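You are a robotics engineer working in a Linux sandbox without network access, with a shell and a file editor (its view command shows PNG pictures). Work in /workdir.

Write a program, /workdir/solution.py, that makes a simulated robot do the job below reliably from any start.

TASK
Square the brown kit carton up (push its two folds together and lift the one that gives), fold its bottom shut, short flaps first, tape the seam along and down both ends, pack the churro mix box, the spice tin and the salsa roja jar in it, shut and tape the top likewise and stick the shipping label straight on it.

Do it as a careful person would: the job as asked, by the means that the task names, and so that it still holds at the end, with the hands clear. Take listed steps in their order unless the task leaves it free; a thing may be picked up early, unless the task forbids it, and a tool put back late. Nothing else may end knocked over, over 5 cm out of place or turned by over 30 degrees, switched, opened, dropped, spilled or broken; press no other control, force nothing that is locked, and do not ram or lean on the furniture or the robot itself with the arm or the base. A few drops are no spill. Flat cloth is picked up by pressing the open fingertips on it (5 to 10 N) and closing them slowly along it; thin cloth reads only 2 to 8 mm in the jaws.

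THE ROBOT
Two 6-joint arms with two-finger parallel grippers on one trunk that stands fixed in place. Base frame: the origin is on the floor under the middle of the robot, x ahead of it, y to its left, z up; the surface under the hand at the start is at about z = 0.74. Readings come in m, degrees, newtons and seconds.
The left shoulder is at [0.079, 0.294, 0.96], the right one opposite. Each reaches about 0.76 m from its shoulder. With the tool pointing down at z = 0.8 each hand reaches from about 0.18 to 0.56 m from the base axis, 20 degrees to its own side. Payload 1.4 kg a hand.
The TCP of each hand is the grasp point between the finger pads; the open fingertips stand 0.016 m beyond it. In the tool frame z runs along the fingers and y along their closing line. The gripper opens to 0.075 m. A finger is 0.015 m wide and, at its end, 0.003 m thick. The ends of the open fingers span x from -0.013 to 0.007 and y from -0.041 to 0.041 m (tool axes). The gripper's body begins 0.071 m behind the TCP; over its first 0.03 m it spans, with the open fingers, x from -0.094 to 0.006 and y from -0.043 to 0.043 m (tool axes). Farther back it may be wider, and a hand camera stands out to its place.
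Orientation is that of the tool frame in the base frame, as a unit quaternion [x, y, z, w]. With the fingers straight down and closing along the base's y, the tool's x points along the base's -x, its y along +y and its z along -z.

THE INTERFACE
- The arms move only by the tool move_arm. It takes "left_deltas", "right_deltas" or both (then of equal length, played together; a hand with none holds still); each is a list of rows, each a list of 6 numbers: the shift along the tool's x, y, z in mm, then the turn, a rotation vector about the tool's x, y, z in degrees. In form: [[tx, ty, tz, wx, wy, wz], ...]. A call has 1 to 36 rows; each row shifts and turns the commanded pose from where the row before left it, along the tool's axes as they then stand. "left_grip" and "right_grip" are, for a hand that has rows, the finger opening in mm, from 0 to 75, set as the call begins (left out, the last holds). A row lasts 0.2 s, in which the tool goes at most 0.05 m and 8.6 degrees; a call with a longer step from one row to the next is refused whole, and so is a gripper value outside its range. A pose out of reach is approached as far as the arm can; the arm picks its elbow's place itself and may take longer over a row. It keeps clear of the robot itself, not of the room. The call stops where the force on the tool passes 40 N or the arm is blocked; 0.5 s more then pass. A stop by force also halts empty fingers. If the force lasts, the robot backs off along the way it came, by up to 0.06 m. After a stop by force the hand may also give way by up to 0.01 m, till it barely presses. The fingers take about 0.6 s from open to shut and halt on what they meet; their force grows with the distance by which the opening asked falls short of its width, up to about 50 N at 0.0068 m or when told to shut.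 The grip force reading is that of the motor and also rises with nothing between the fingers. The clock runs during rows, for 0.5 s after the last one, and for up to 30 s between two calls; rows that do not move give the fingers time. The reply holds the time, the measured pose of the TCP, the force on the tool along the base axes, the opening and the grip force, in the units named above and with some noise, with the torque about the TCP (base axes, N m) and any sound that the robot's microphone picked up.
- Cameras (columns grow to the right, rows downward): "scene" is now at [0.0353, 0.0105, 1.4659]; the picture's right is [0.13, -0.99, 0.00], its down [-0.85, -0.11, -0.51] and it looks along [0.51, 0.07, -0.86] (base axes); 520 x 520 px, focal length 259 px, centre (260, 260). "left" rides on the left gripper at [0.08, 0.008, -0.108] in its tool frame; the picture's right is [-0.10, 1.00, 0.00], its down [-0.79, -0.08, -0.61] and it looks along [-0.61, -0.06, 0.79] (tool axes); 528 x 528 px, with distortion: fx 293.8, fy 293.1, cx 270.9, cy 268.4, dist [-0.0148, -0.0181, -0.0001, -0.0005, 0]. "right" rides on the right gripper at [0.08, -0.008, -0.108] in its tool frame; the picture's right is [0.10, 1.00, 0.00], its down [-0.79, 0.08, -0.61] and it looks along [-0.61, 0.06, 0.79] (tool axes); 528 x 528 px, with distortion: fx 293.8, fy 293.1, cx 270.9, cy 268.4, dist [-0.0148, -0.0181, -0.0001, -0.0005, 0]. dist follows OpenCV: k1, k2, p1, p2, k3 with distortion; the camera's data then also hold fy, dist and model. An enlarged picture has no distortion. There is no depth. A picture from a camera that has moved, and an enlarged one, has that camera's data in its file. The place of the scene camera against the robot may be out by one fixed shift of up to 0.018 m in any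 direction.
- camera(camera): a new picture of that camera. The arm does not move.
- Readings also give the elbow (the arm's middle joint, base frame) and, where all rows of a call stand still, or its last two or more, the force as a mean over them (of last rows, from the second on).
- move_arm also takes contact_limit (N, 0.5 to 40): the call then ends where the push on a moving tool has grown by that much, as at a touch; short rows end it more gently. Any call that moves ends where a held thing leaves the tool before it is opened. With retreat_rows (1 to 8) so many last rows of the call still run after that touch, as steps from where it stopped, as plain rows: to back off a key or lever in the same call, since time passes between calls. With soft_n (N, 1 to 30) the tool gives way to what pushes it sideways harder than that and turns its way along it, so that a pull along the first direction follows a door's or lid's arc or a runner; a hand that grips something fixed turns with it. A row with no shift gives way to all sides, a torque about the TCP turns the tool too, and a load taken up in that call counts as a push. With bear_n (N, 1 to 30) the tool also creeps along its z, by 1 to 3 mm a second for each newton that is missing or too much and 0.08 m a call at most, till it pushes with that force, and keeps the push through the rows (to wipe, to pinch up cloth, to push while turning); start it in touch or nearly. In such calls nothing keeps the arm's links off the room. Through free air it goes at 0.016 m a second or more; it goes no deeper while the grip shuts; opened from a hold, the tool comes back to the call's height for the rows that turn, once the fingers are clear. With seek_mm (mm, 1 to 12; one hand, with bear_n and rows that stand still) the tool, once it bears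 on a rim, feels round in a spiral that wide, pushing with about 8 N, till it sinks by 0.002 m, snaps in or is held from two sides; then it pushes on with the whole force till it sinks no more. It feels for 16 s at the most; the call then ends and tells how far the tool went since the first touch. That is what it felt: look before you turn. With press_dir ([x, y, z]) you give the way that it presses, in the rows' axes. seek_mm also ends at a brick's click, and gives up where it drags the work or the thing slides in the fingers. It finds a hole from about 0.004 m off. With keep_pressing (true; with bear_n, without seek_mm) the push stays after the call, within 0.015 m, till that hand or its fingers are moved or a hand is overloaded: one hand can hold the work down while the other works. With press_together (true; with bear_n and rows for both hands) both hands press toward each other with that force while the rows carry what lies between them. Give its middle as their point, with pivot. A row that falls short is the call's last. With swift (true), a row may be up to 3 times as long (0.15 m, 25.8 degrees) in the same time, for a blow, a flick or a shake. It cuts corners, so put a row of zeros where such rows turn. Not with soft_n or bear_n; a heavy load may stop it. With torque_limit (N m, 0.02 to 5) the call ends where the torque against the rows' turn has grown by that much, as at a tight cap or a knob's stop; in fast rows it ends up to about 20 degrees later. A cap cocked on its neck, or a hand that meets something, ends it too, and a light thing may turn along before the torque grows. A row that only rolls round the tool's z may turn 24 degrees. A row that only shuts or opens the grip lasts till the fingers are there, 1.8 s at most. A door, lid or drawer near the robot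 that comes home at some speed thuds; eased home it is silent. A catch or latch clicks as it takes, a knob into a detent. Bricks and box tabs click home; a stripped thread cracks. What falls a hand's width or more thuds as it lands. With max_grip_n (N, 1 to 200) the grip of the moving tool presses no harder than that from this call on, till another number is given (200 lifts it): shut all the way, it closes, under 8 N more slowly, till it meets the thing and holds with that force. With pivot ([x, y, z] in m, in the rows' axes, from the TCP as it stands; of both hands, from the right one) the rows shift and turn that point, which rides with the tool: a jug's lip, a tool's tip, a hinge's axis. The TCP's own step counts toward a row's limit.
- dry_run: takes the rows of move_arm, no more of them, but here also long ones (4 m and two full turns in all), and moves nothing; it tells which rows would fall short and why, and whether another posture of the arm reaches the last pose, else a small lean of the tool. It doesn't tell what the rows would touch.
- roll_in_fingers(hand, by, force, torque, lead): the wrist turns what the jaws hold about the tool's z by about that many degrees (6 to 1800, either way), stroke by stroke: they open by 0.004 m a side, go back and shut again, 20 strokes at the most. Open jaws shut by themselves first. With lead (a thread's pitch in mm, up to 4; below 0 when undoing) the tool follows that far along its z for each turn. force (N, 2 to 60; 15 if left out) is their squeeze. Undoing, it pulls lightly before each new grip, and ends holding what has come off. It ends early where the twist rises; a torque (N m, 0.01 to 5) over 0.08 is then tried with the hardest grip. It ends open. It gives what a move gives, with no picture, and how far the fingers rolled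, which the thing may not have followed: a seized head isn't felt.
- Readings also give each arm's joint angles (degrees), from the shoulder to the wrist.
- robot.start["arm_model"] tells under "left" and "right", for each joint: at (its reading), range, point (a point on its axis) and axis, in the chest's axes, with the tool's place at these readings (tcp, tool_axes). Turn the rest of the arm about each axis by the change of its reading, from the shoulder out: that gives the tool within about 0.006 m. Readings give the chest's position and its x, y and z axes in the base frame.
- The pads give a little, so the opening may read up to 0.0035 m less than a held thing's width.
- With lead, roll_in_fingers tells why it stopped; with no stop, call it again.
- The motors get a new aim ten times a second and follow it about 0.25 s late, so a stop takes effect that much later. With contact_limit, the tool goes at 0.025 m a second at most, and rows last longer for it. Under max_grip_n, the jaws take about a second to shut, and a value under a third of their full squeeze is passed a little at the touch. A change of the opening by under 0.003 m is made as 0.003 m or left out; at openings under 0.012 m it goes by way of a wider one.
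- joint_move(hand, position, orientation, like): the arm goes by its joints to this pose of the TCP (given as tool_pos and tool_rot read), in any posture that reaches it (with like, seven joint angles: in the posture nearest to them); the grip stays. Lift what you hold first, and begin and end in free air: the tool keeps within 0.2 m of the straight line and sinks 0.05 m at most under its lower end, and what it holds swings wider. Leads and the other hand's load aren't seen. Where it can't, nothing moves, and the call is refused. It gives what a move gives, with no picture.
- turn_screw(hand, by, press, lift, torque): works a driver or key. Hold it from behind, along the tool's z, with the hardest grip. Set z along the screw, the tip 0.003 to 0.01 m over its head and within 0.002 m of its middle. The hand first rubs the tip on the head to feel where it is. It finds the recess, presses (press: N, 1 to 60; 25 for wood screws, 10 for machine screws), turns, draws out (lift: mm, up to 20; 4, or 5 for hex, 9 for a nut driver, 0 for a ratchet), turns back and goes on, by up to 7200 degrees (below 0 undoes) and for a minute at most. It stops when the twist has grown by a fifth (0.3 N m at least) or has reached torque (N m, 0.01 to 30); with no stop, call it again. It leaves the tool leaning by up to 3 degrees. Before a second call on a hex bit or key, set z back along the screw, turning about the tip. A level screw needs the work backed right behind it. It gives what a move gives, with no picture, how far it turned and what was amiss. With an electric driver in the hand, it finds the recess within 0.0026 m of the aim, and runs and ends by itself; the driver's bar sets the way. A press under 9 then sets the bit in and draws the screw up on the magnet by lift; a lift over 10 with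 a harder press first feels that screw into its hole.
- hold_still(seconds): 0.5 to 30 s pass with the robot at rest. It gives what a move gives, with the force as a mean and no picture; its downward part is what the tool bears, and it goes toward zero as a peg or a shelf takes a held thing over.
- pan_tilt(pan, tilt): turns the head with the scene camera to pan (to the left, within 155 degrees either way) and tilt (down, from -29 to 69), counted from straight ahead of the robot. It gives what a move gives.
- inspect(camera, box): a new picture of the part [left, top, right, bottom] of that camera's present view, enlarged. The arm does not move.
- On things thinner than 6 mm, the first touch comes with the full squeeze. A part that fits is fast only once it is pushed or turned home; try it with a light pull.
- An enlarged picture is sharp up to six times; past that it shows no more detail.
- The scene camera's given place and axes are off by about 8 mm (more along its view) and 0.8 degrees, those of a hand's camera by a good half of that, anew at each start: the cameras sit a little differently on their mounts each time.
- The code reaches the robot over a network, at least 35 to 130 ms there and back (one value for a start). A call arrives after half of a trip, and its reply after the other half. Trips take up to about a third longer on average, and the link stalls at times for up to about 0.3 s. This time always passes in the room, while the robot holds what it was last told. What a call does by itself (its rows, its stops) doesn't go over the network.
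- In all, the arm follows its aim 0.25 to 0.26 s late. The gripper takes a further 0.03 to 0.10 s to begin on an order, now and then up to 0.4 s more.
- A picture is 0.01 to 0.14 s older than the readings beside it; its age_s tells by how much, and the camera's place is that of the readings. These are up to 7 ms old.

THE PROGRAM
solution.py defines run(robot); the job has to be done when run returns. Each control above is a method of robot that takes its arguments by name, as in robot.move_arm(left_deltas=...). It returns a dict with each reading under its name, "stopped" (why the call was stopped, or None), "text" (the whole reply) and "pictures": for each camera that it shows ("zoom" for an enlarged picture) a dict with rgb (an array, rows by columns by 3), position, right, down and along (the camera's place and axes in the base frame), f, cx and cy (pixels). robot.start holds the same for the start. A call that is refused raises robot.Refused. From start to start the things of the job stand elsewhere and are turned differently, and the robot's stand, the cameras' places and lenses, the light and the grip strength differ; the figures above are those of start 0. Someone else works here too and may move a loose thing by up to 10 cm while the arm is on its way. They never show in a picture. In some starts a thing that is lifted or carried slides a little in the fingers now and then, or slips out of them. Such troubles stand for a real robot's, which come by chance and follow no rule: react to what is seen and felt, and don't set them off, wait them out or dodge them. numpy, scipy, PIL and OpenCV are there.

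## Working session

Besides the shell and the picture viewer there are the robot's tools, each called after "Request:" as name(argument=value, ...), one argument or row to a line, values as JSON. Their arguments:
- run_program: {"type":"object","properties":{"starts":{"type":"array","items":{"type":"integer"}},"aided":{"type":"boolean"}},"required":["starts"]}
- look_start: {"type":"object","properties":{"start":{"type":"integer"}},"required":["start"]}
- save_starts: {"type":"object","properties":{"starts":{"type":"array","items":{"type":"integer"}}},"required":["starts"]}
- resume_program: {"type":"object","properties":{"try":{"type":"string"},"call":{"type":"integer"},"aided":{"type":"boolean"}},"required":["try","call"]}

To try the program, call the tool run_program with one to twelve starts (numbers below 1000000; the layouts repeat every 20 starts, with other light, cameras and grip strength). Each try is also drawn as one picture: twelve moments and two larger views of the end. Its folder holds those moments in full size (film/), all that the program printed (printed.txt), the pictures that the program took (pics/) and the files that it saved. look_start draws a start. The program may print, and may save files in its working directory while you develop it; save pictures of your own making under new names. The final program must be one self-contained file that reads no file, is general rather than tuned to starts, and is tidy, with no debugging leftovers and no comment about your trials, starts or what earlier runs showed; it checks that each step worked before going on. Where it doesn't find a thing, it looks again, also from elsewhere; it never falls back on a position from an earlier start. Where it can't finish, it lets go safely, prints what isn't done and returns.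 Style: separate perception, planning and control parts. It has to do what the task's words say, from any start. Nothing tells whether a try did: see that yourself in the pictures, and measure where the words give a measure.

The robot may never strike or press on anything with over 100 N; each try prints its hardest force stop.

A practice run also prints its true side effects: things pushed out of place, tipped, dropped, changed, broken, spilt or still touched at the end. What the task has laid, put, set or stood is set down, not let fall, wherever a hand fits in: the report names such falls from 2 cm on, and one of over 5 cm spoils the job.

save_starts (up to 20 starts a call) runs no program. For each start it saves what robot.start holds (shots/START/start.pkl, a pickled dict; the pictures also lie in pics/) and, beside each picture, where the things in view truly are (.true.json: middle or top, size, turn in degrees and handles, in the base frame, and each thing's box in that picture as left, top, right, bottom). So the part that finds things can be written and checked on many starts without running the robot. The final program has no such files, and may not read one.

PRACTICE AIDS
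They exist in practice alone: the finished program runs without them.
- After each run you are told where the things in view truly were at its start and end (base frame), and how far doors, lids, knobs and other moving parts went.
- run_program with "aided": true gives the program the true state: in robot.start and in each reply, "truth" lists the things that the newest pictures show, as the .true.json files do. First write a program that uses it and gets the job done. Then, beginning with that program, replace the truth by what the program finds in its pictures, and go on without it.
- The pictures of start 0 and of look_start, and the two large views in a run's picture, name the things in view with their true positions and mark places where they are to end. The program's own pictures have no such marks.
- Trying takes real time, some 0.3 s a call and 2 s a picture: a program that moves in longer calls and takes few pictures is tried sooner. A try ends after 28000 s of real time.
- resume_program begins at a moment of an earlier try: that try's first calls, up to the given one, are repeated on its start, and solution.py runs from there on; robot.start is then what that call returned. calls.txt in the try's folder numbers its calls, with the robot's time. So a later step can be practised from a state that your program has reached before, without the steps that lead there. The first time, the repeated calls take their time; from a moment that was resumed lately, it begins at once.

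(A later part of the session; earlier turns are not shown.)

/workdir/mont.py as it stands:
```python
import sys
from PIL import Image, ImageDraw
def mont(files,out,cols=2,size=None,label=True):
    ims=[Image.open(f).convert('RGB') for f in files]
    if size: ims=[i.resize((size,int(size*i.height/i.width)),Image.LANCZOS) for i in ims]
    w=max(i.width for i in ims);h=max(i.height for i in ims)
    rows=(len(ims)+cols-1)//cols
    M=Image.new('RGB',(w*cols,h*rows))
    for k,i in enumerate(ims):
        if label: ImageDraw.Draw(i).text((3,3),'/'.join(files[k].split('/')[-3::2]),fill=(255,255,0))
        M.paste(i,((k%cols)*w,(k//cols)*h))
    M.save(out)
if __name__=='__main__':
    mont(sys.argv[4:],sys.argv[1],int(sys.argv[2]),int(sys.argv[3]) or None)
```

View /tmp/m0.png

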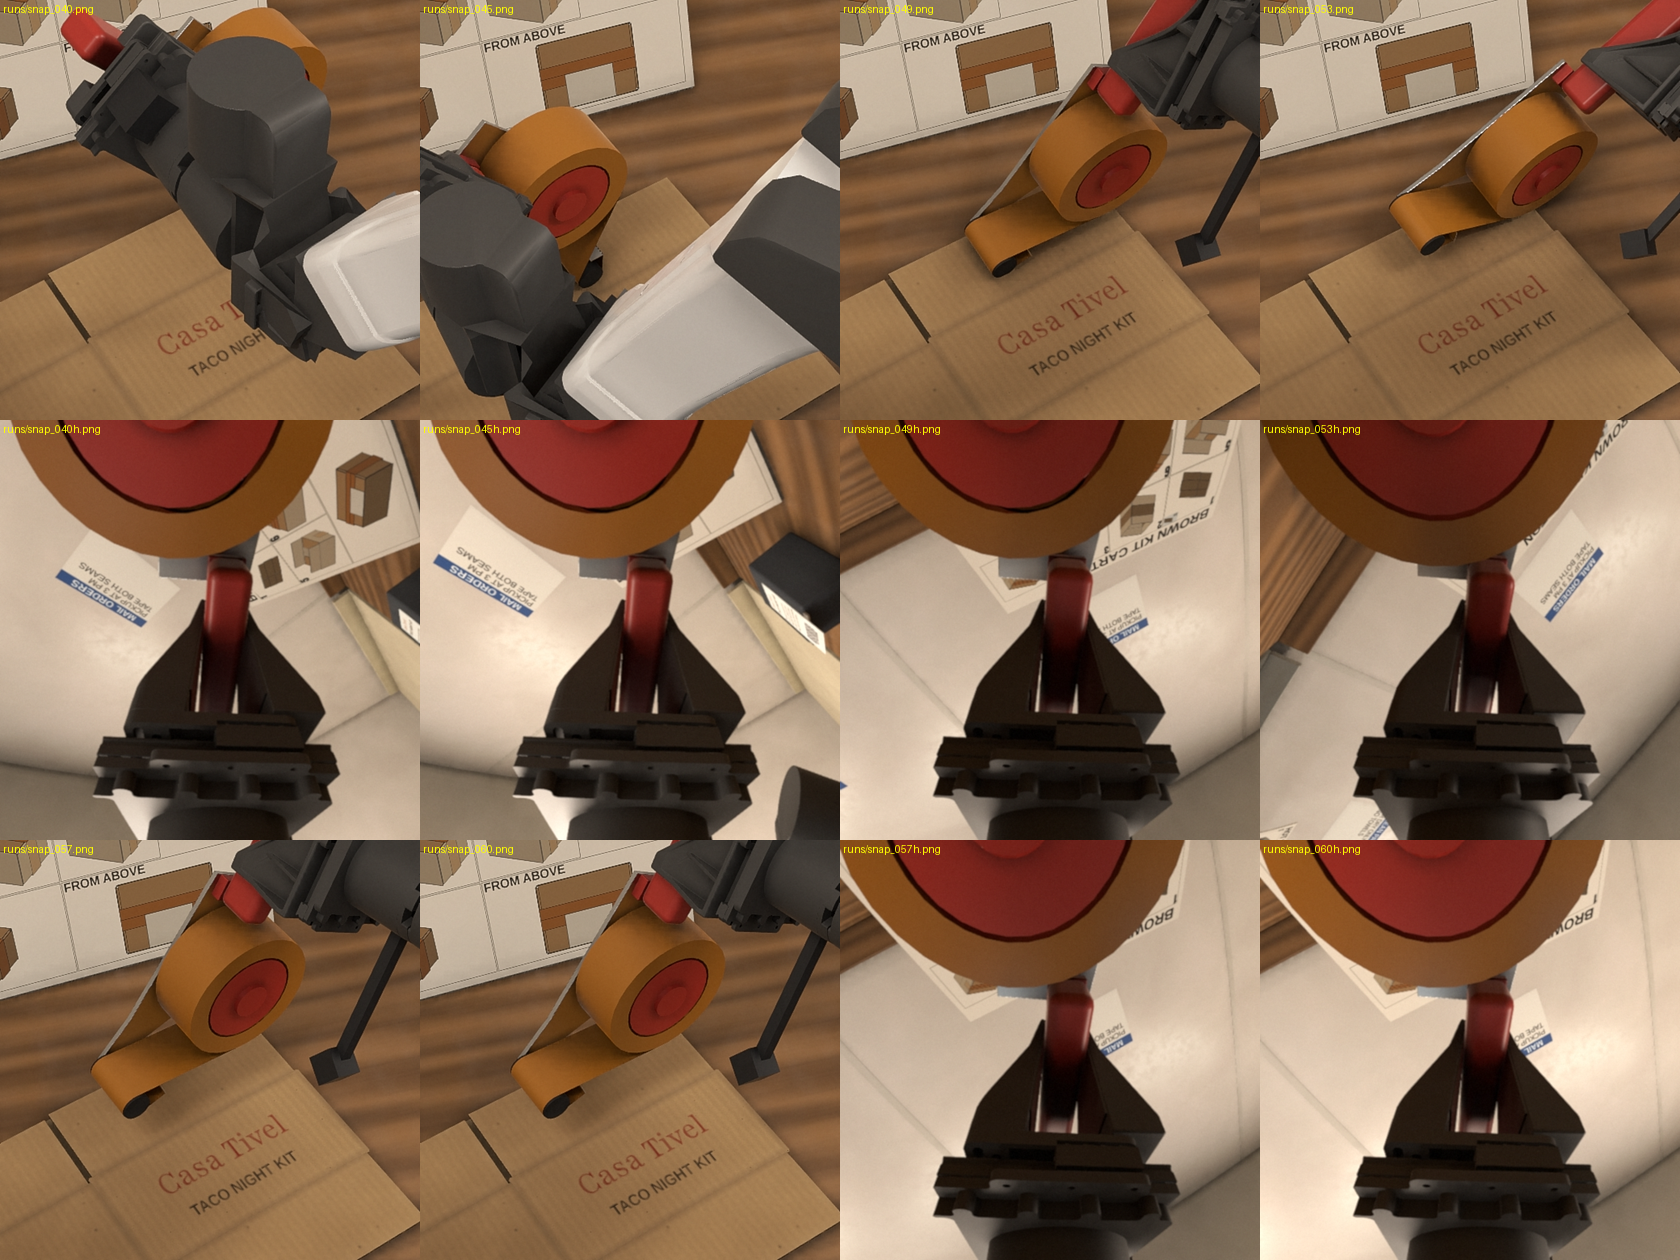

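View /tmp/m9.png

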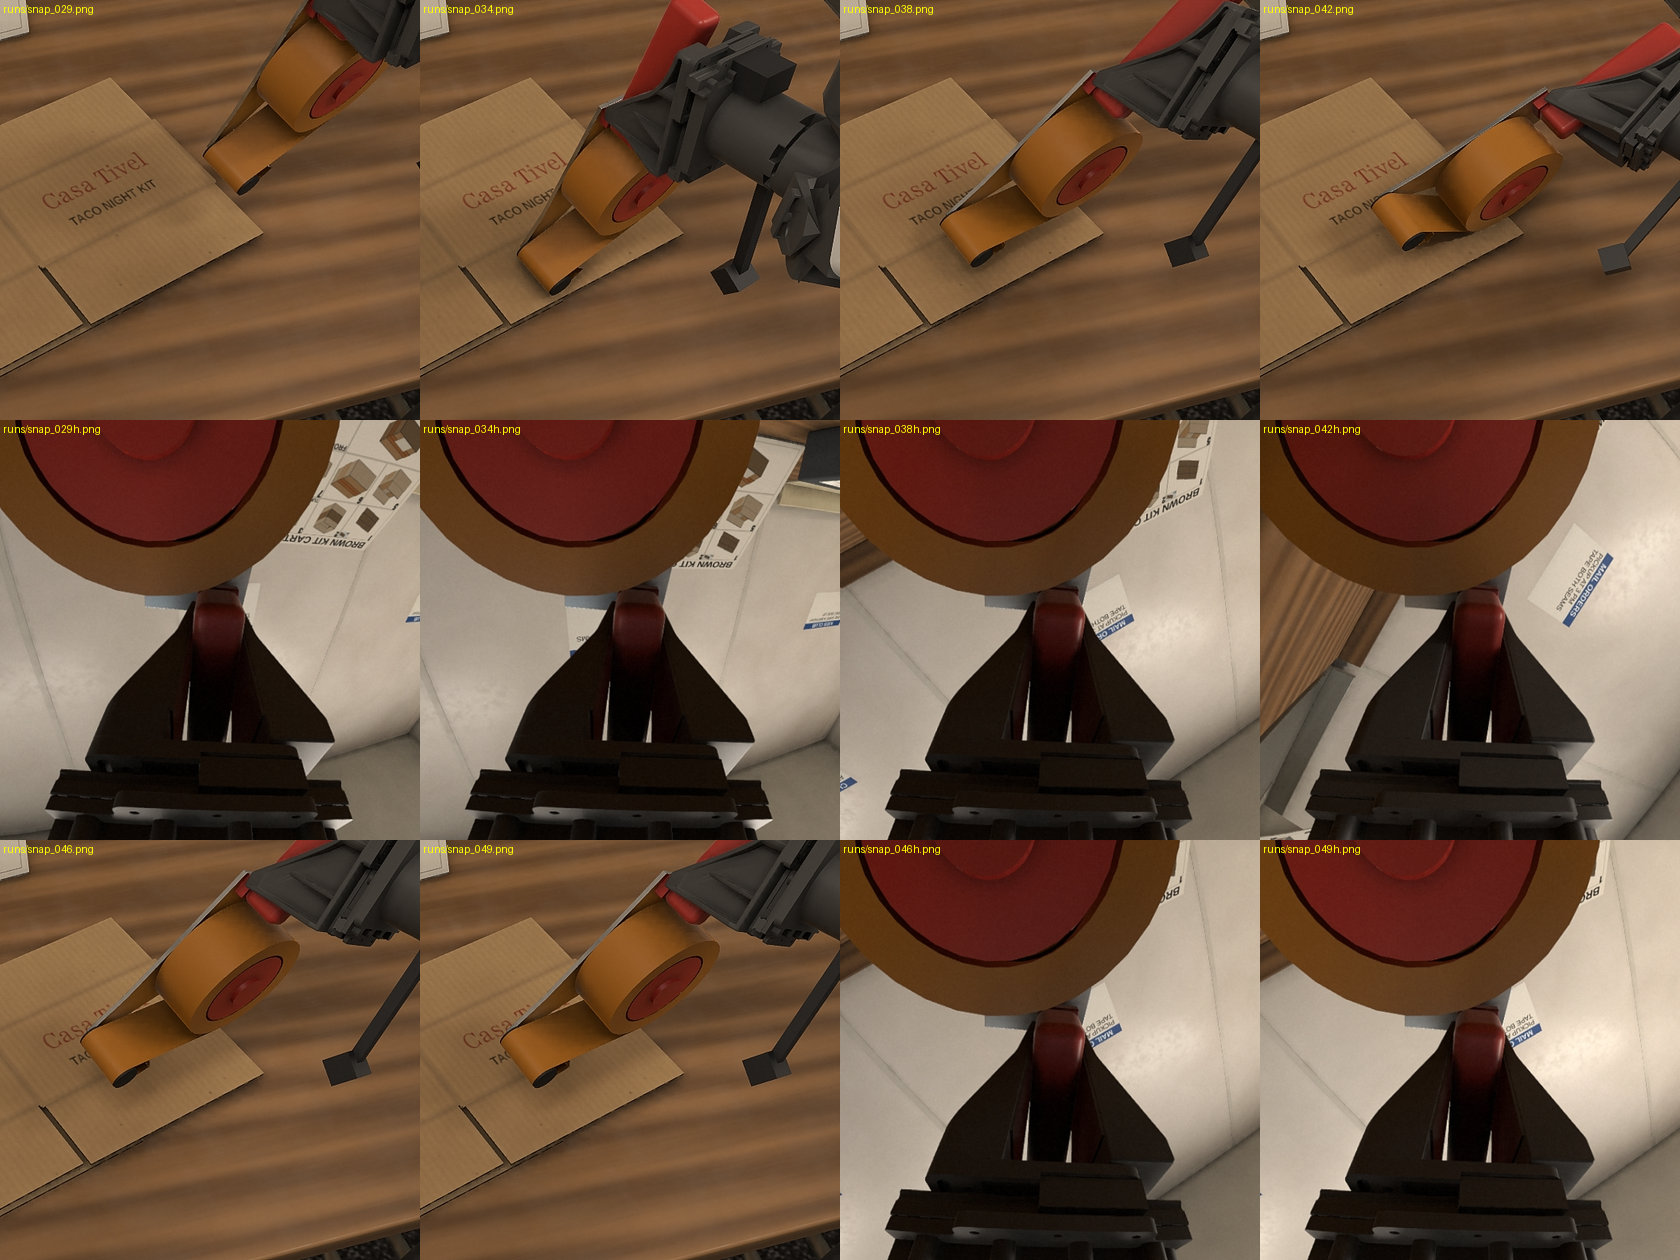

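```bash
cd /workdir && python -c "
import cv2,numpy as np
L=[('runs/021_start0/snap_049.png',.38,.6),('runs/021_start0/snap_053.png',.42,.55),('runs/021_start0/snap_057.png',.32,.6),('runs/021_start9/snap_034.png',.33,.62),('runs/021_start9/snap_038.png',.35,.57),('runs/021_start9/snap_042.png',.38,.53)]
o=[]
for f,x,y in L:
    i=cv2.imread(f);h,w=i.shape[:2];r=int(w*.16);cx,cy=int(x*w),int(y*h)
    o.append(cv2.resize(i[cy-r:cy+r,cx-r:cx+r],(520,520),interpolation=cv2.INTER_CUBIC))
print(i.shape)
cv2.imwrite('/tmp/z.png',np.vstack([np.hstack(o[:3]),np.hstack(o[3:])]))
"; cat runs/021_start9/printed.txt | tail -20; grep -n "" runs/021_start9/calls.txt | tail -25
```

```text
(520, 520, 3)
26:26 32.6 s move_arm
27:27 39.4 s move_arm
28:28 40.8 s move_arm
29:29 40.9 s inspect
30:30 41.0 s camera
31:31 44.4 s move_arm
32:32 46.4 s move_arm
33:33 48.9 s move_arm
34:34 49.0 s inspect
35:35 49.1 s camera
36:36 51.1 s move_arm
37:37 53.0 s move_arm
38:38 53.0 s inspect
39:39 53.1 s camera
40:40 54.8 s move_arm
41:41 56.4 s move_arm
42:42 56.5 s inspect
43:43 56.5 s camera
44:44 57.8 s move_arm
45:45 62.6 s move_arm
46:46 62.7 s inspect
47:47 62.8 s camera
48:48 65.4 s hold_still
49:49 65.5 s inspect
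50:50 65.5 s camera
```

View /tmp/z.png

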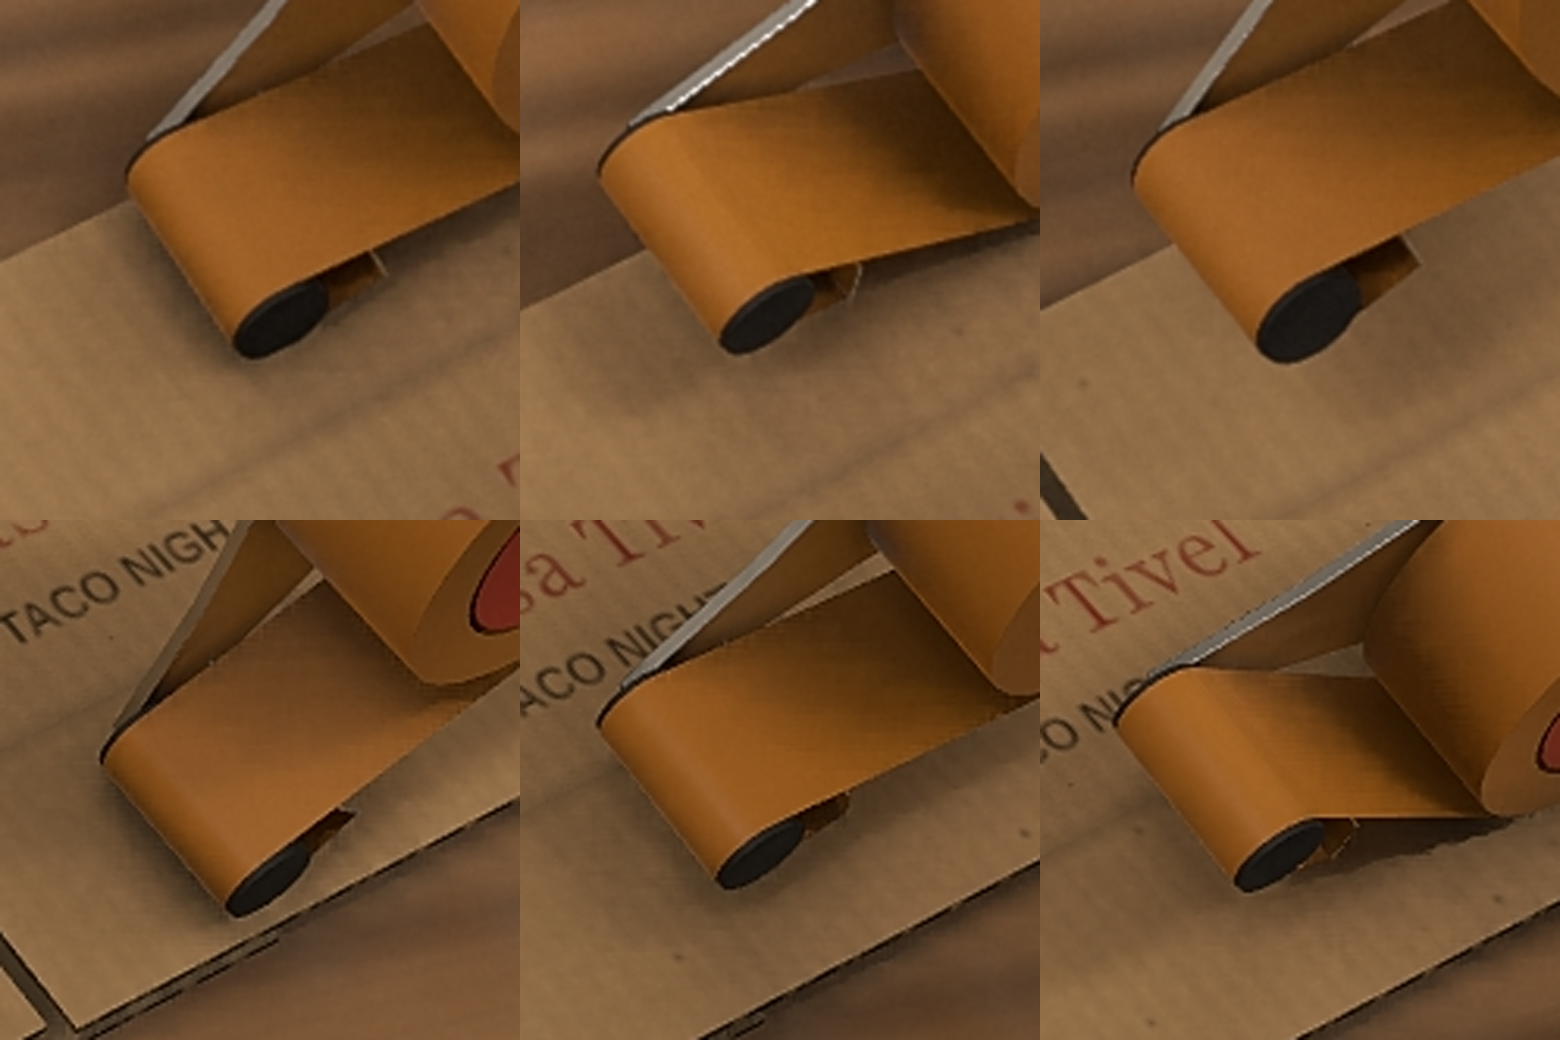

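```bash
cd /workdir
R=runs/021_start4; Q=runs/021_start10; python mont.py /tmp/m4.png 5 330 $R/snap_028.png $R/snap_031.png $R/snap_037.png $R/snap_041.png $R/snap_051.png $R/snap_024h.png $R/snap_028h.png $R/snap_031h.png $R/snap_041h.png $R/snap_047h.png $Q/snap_031.png $Q/snap_037.png $Q/snap_041.png $Q/snap_044.png $Q/snap_051.png; ls runs/021_start1/*.png runs/021_start2/*.png
```

```text
runs/021_start1/film.png
runs/021_start1/snap_061.png
runs/021_start1/snap_066.png
runs/021_start1/snap_070.png
runs/021_start1/snap_076.png
runs/021_start1/snap_084.png
runs/021_start2/film.png
runs/021_start2/snap_061.png
runs/021_start2/snap_066.png
runs/021_start2/snap_070.png
```

View /tmp/m4.png

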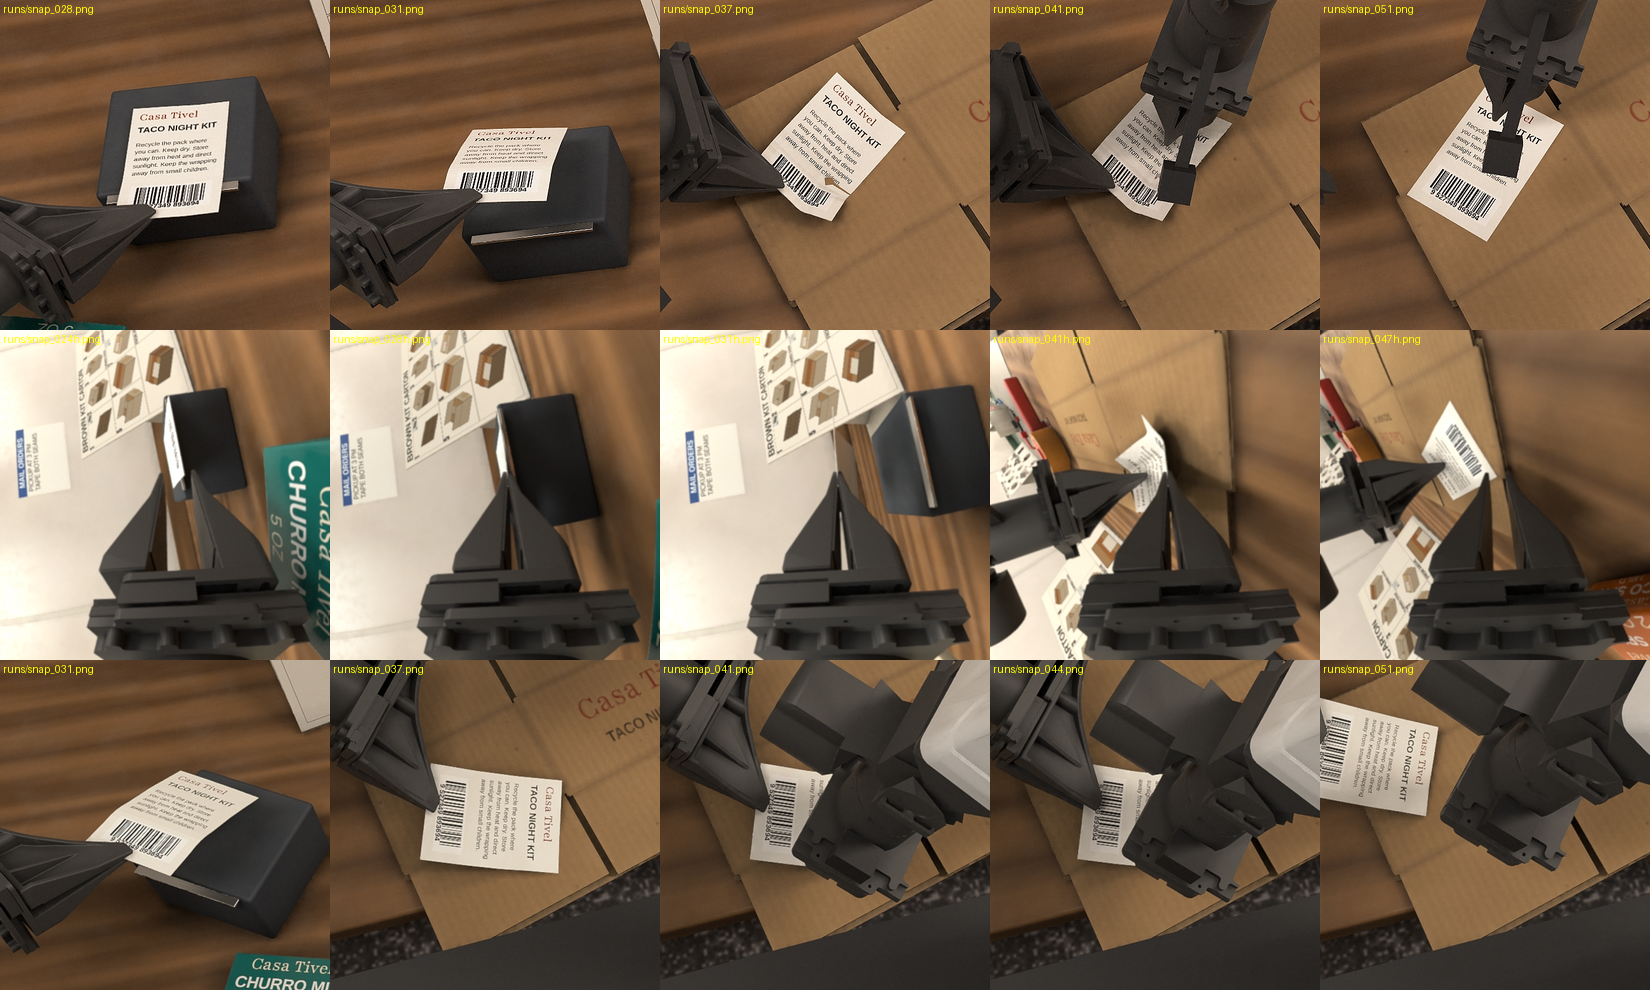

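```bash
cd /workdir && R=runs/021_start1; Q=runs/021_start2; python mont.py /tmp/m1.png 4 400 $R/snap_061.png $R/snap_066.png $R/snap_070.png $R/snap_076.png $Q/snap_061.png $Q/snap_066.png $Q/snap_070.png $Q/film/$(ls $Q/film | tail -1); ./lg 021 1 'squeez\|turn\|stands\|goal\|seen' 260; ./lg 021 2 'squeez\|turn\|stands\|goal\|seen' 260
```

```text
(no output)
```

View /tmp/m1.png

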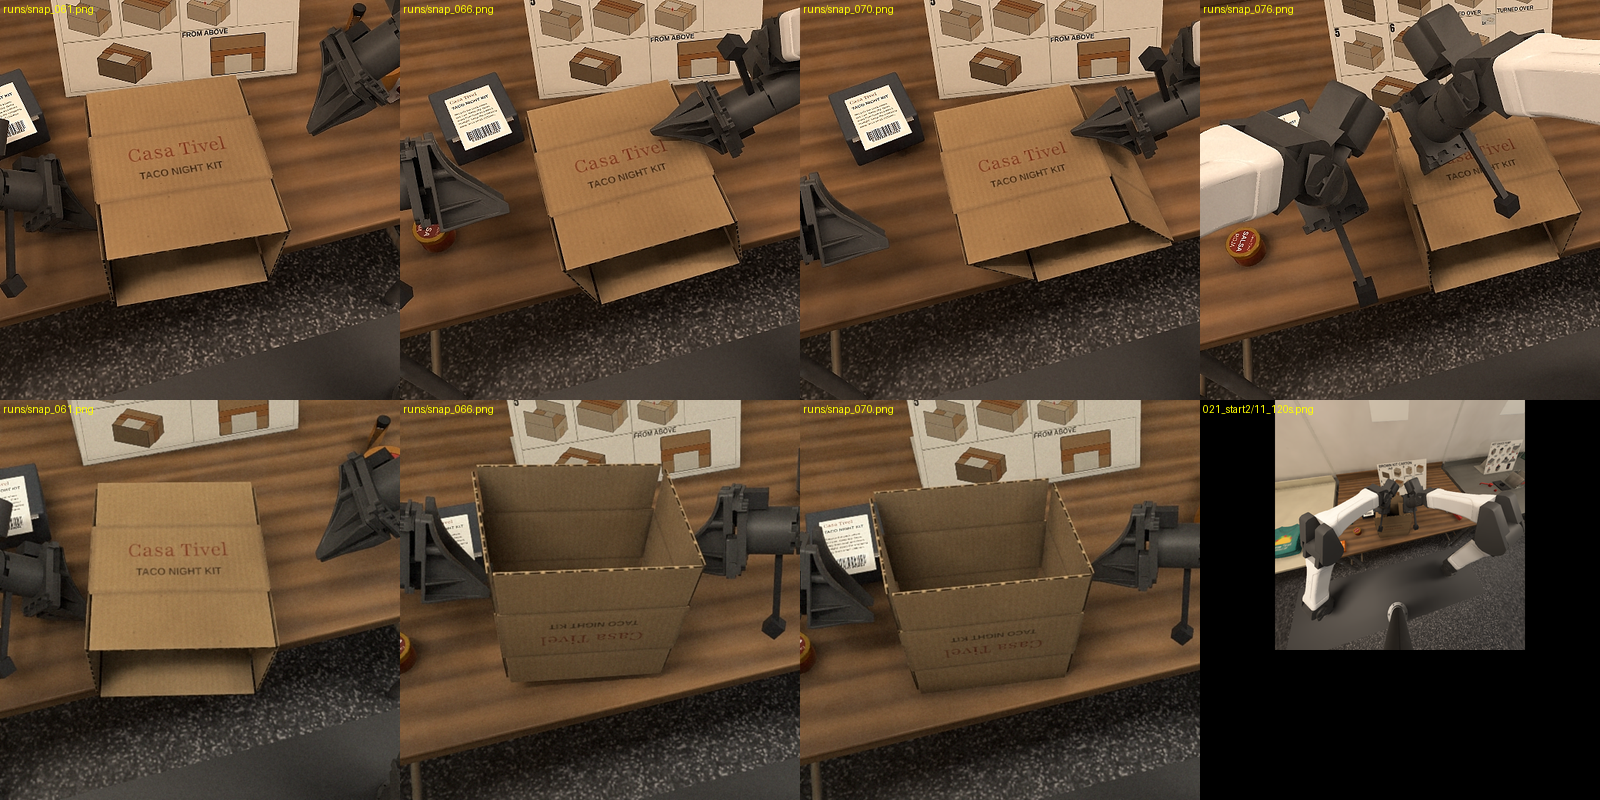

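```bash
cd /workdir && cat src/00_geometry.py src/10_arm.py src/20_things.py
```

```text
"""Sets up, packs, tapes and labels the kit carton with two arms.

Lengths are in metres, angles in degrees, poses are 4 x 4 matrices in the base frame.
"""
import heapq
import itertools

import cv2
import numpy as np
from scipy.optimize import least_squares
from scipy.spatial.transform import Rotation

# ======================================================================================
# Geometry
# ======================================================================================

X, Y, Z = np.eye(3)
CORNERS = np.array(list(itertools.product((-1., 1.), repeat=3)))


class Failure(Exception):
    """A step could not be planned or did not work."""


def unit(v):
    v = np.asarray(v, float)
    return v / np.linalg.norm(v, axis=-1, keepdims=True)


def cos(angle):
    return np.cos(np.radians(angle))


def sin(angle):
    return np.sin(np.radians(angle))


def wrap(angle, period=360):
    return (angle + period / 2) % period - period / 2


def heading(angle):
    return np.array([cos(angle), sin(angle), 0.])


def azimuth(v):
    return np.degrees(np.arctan2(v[1], v[0]))


def turn(vector):
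    """Rotation matrix of a rotation vector."""
    return cv2.Rodrigues(np.radians(np.asarray(vector, float)))[0]


def rot(axis, angle):
    return turn(unit(axis) * angle)


def rotation_vector(R):
    return np.degrees(Rotation.from_matrix(R).as_rotvec())


def frame(z, x):
    """Axes with the given z, and x as near to the given one as can be."""
    z = unit(z)
    x = unit(x - z * (x @ z))
    return np.c_[x, np.cross(z, x), z]


def pose(p, R=np.eye(3)):
    T = np.eye(4)
    T[:3, :3], T[:3, 3] = R, p
    return T


def planar(x, y, yaw, z):
    return pose([x, y, z], rot(Z, yaw))


def inv(T):
    return pose(-T[:3, :3].T @ T[:3, 3], T[:3, :3].T)


def apply(T, points):
    return np.asarray(points, float) @ T[:3, :3].T + T[:3, 3]


def shifted(T, d):
    return pose(T[:3, 3] + d, T[:3, :3])


def backed(T, distance):
    """A tool pose drawn back along its fingers."""
    return shifted(T, -distance * T[:3, 2])


def about(point, axis, angle):
    R = rot(axis, angle)
    return pose(point - R @ point, R)


def placed(R, local, point):
    """The pose with axes R that has its own point `local` at `point`."""
    return pose(point - R @ local, R)


def between(A, B, t):
    R = A[:3, :3] @ turn(t * rotation_vector(A[:3, :3].T @ B[:3, :3]))
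    return pose(A[:3, 3] * (1 - t) + B[:3, 3] * t, R)


def gap(A, B):
    """Distance and angle between two poses."""
    return np.linalg.norm(A[:3, 3] - B[:3, 3]), np.linalg.norm(rotation_vector(A[:3, :3].T @ B[:3, :3]))


def apply_all(poses, point):
    return poses[..., :3, :3] @ point + poses[..., :3, 3]


# ======================================================================================
# The arms: kinematics and shape
# ======================================================================================

HANDS = LEFT, RIGHT = "left", "right"
SIDE = {LEFT: 1, RIGHT: -1}
OTHER = {LEFT: RIGHT, RIGHT: LEFT}
LIMITS = np.array([[-148, 173], [-88, 118], [2, 175], [-88, 88], [2, 178], [-118, 118.]])
STIFFNESS = np.array([80, 80, 80, 10, 10, 10.])  # of the joints, N m / rad
UPPER_ARM, FOREARM, FOREARM_RISE, WRIST, HAND, HAND_OFFSET = .264, .245, .06, .074, .1663, .044
OPEN = .075


def chain(hand, q):
    """Tool pose, joint places and joint axes for joint angles of shape (..., 6)."""
    s = SIDE[hand]
    q1, q2, q3, q4, q5, q6 = np.moveaxis(np.radians(q), -1, 0)[..., None]
    out = np.cos(q1) * X - s * np.sin(q1) * Y
    across = np.cos(q1) * Y + s * np.sin(q1) * X
    base = np.array([.06, .3 * s, .96]) + 0 * out
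    shoulder = base + .02 * out
    elbow = shoulder + UPPER_ARM * (np.sin(q2) * out + np.cos(q2) * Z)
    c, d = np.sin(q2 + q3), -np.cos(q2 + q3)
    cuff = elbow + FOREARM * (c * out - d * Z) + FOREARM_RISE * (d * out + c * Z)
    c, d = np.sin(q2 + q3 + q4), -np.cos(q2 + q3 + q4)
    ahead, under = c * out - d * Z, -d * out - c * Z
    wrist = cuff + WRIST * ahead
    z = ahead * np.sin(q5) - s * across * np.cos(q5)
    x = under * np.cos(q6) - s * np.cross(z, under) * np.sin(q6)
    T = np.zeros(out.shape[:-1] + (4, 4))
    T[..., :3, :] = np.stack([x, np.cross(z, x), z, wrist + HAND * z + HAND_OFFSET * x], -1)
    T[..., 3, 3] = 1
    places = np.stack([base, shoulder, elbow, cuff, wrist, wrist], -2)
    axes = np.stack([-s * Z + 0 * out, across, across, across, -s * under, -s * z], -2)
    return T, places, axes


def forward(hand, q):
    return chain(hand, q)[0]


def inverse(hand, T):
    """Joint angles for tool poses (..., 4, 4) and their margin to the limits (negative: out of reach)."""
    s = SIDE[hand]
    T = np.asarray(T)
    x, z = T[..., :3, 0], T[..., :3, 2]
    w = T[..., :3, 3] - HAND * z - HAND_OFFSET * x - [.06, .3 * s, .96]
    out = unit(w * [1, 1, 0])
    across = np.cross(Z, out)
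    pitch = np.arctan2(-z[..., 2], (z * out).sum(-1))
    pitch = np.where(pitch < -1.75, pitch + 2 * np.pi, pitch)
    r = (w * out).sum(-1) - .02 - WRIST * np.cos(pitch)
    h = w[..., 2] + WRIST * np.sin(pitch)
    a, b, d = UPPER_ARM, np.hypot(FOREARM, FOREARM_RISE), np.hypot(r, h)
    bend = np.arccos(np.clip((d * d - a * a - b * b) / (2 * a * b), -1, 1))
    q2 = np.arctan2(r, h) - np.arctan2(b * np.sin(bend), a + b * np.cos(bend))
    q3 = bend + np.arctan2(FOREARM_RISE, FOREARM)
    under = -np.sin(pitch)[..., None] * out - np.cos(pitch)[..., None] * Z
    q = np.degrees(np.stack([
        -s * np.arctan2(out[..., 1], out[..., 0]), q2, q3, pitch - q2 - q3 + np.pi / 2,
        np.pi / 2 + s * np.arcsin(np.clip((z * across).sum(-1), -1, 1)),
        -s * np.arctan2((x * np.cross(z, under)).sum(-1), (x * under).sum(-1))], -1))
    margin = np.minimum(q - LIMITS[:, 0], LIMITS[:, 1] - q).min(-1)
    return q, np.minimum(margin, np.degrees(bend) - 12 - 1000 * np.maximum(d - a - b, 0))


def jacobian(hand, q, local):
    """How a point of the tool moves with the joints (3 x 6, per radian)."""
    T, places, axes = chain(hand, q)
    return np.cross(axes, apply(T, local) - places).T


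def give(hand, q, local, force):
    """The angles by which the soft joints yield when a point of the tool exerts a force."""
    return np.degrees(jacobian(hand, q, local).T @ force / STIFFNESS)


def fingertip(width=0., finger=0):
    """The end of one finger (1 or -1), or the middle between both (0), in the tool frame."""
    return np.array([-.002, finger * (width / 2 + .0015), .016])


def hand_balls(width):
    """The hand as balls (x, y, z, radius) in the tool frame."""
    slices = [(.013, .003, (.002, -.005)), (.002, .005, (0, -.01, -.021)),
              (-.012, .007, (-.002, -.014, -.026, -.037)), (-.028, .0105, (-.005, -.022, -.039, -.055)),
              (-.048, .015, (-.01, -.033, -.056, -.079))]
    balls = [(x, f * (width / 2 + r - .001), z, r) for z, r, xs in slices for x in xs for f in (-1, 1)]
    balls += [(x, y, -.085, .021) for x in (-.075, -.044, -.013) for y in (-.024, .024)]
    balls += [(-.044, 0, z, .035) for z in (-.12, -.145, -.17)]
    return np.array(balls + [(.08, 0, -.115, .022), (.04, 0, -.12, .016)])


def arm_balls(hand, q, tool_balls):
    """Middles (..., n, 3) and radii (n) of the balls of an arm and of what rides on its tool."""
    T, places, _ = chain(hand, q)
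    riding = np.einsum("...ij,nj->...ni", T[..., :3, :3], tool_balls[:, :3]) + T[..., None, :3, 3]
    links = [(1, t) for t in (0, .25, .5, .75)] + [(2, t) for t in (0, .2, .4, .6, .8)] + [(3, 0), (3, .5)]
    fixed = np.stack([places[..., k, :] * (1 - t) + places[..., k + 1, :] * t for k, t in links], -2)
    return np.concatenate([riding, fixed], -2), np.r_[tool_balls[:, 3], [.05] * 9, .042, .04]


# ======================================================================================
# The things of the job
# ======================================================================================

TABLE = .74

# Carton frame: origin in the middle, x along the seam, y toward the top flaps, z toward the back wall.
LENGTH, BREADTH, BOARD, FLAP = .22, .15, .0037, .075
LONG_HINGE, SHORT_HINGE = .0507, .047
END = LENGTH / 2 + BOARD
FLANK = BREADTH / 2 + BOARD
LID = LONG_HINGE + BOARD
WALLS = "front", "right", "back", "left"


def carton_panels(corner=90., folds=None):
    """Outer faces (n, 4, 3) of the four walls, then the flaps; folds maps (end, wall) to a flap's angle."""
    slant = BREADTH / 2 * np.array([cos(corner), 0, sin(corner)])
    posts = [-LENGTH / 2 * X - slant, LENGTH / 2 * X - slant, LENGTH / 2 * X + slant, -LENGTH / 2 * X + slant]
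    walls, flaps = [], []
    for k, wall in enumerate(WALLS):
        along = unit(posts[(k + 1) % 4] - posts[k])
        out = np.cross(Y, along)
        a, b = posts[k], posts[(k + 1) % 4]
        hinge = (SHORT_HINGE if k % 2 else LONG_HINGE) * Y
        walls.append(np.array([a - hinge, b - hinge, b + hinge, a + hinge]) + BOARD * out)
        a, b = a + .0035 * along, b - .0035 * along
        for end in (-1, 1):
            angle = (folds or {}).get((end, wall), 0)
            reach = FLAP * (end * Y * cos(angle) - out * sin(angle))
            face = BOARD * (out * cos(angle) + end * Y * sin(angle))
            flaps.append(np.array([a, b, b + reach, a + reach]) + end * hinge + face)
    return np.array(walls + flaps)


FLAT = 2.  # the corner angle of the carton as it is delivered
LYING, ON_FLAPS, ON_BOTTOM = "lying", "on its open flaps", "on its shut bottom"
SHORT, LONG = ("left", "right"), ("front", "back")


class Carton:
    """The carton on the table. Lying, its place is that of its front wall; standing, end 1 is whichever is up."""

    def __init__(self, place, stance=LYING, corner=90., short=0., long=0.):
        self.place, self.stance, self.corner = np.array(place, float), stance, corner
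        self.short, self.long = np.broadcast_to(short, 2), np.broadcast_to(long, 2)
        self.ground = planar(*place, TABLE)  # x along the seam, to the robot's right
        if stance == LYING:
            self.T = self.ground @ pose(BOARD * Z + BREADTH / 2 * np.array([cos(corner), 0, sin(corner)]))
        else:
            self.T = self.ground @ pose((LID if stance == ON_BOTTOM else LONG_HINGE + FLAP) * Z, rot(X, 90))
        self.lid = planar(*place, self.T[2, 3] + LONG_HINGE)

    def but(self, **changes):
        state = dict(place=self.place, stance=self.stance, corner=self.corner, short=self.short, long=self.long)
        return Carton(**{**state, **changes})

    def faces(self):
        folds = {(1, wall): angle for wall, angle in zip(SHORT + LONG, (*self.short, *self.long))}
        folds.update({(-1, wall): 90 * (self.stance == ON_BOTTOM) for wall in WALLS})
        return apply(self.T, carton_panels(self.corner, folds))


def block(size, middle=(0, 0, 0)):
    """The faces of a box."""
    faces = [(0, 1, 3, 2), (4, 5, 7, 6), (0, 1, 5, 4), (2, 3, 7, 6), (0, 2, 6, 4), (1, 3, 7, 5)]
    return (CORNERS * size / 2 + middle)[np.array(faces)]


def drum(radius, height, middle=(0, 0, 0), sides=16):
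    """An upright cylinder made of rectangles."""
    rim = np.array([radius * heading(360 * k / sides) for k in range(sides)]) + middle
    a, b, up = rim, np.roll(rim, -1, 0), height / 2 * Z
    lid = np.stack([a, b, np.roll(a, sides // 2, 0), np.roll(b, sides // 2, 0)], 1)[:sides // 2] + up
    return np.concatenate([np.stack([a - up, b - up, b + up, a + up], 1), lid])


BOX, TIN, JAR, GUN, LABEL, LEAFLET = "churro mix box", "spice tin", "salsa roja jar", "tape gun", "label", "leaflet"
GOODS = {BOX: np.array([.105, .052, .038]), TIN: np.array([.08, .05, .032]), JAR: np.array([.054, .054, .041])}

# Gun frame: origin in the middle of the handle, x toward the roller, y toward the roll's side.
ROLLER, ROLLER_RADIUS = np.array([.235, -.035, 0]), .012
ROLL, ROLL_RADIUS = np.array([.132, .026, 0]), .055

# Label frame: y along the long side; the end at -y overhangs the feeder.
LABEL_SIZE = np.array([.076, .114, 0])
FEEDER_SIZE, FEEDER_MIDDLE = np.array([.12, .118, .075]), np.array([0, .026, -.0375])

LEAFLET_SIZE, LEAFLET_LEAN = (.42, .3), 15

# What each thing looks like (faces in its own frame), and the height of that frame when it rests.
SHAPES = {
    BOX: (block(GOODS[BOX] - .0015), TABLE + .019),
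    TIN: (block(GOODS[TIN] - [.002, .002, .005]), TABLE + .016),
    JAR: (drum(.0265, .037, .001 * Z), TABLE + .0205),
    GUN: (np.concatenate([block(np.array([.128, .021, .03]), .007 * X), drum(ROLL_RADIUS, .046, ROLL)]), TABLE + .029),
    LABEL: (block(LABEL_SIZE)[4:5], TABLE + .075),
}


def resting(name, x, y, yaw):
    return planar(x, y, yaw, SHAPES[name][1])


def place_of(T):
    return np.array([T[0, 3], T[1, 3], azimuth(T[:3, 0])])


def gripped_width(name):
    return (.022 if name == GUN else GOODS[name][1]) - .001
```

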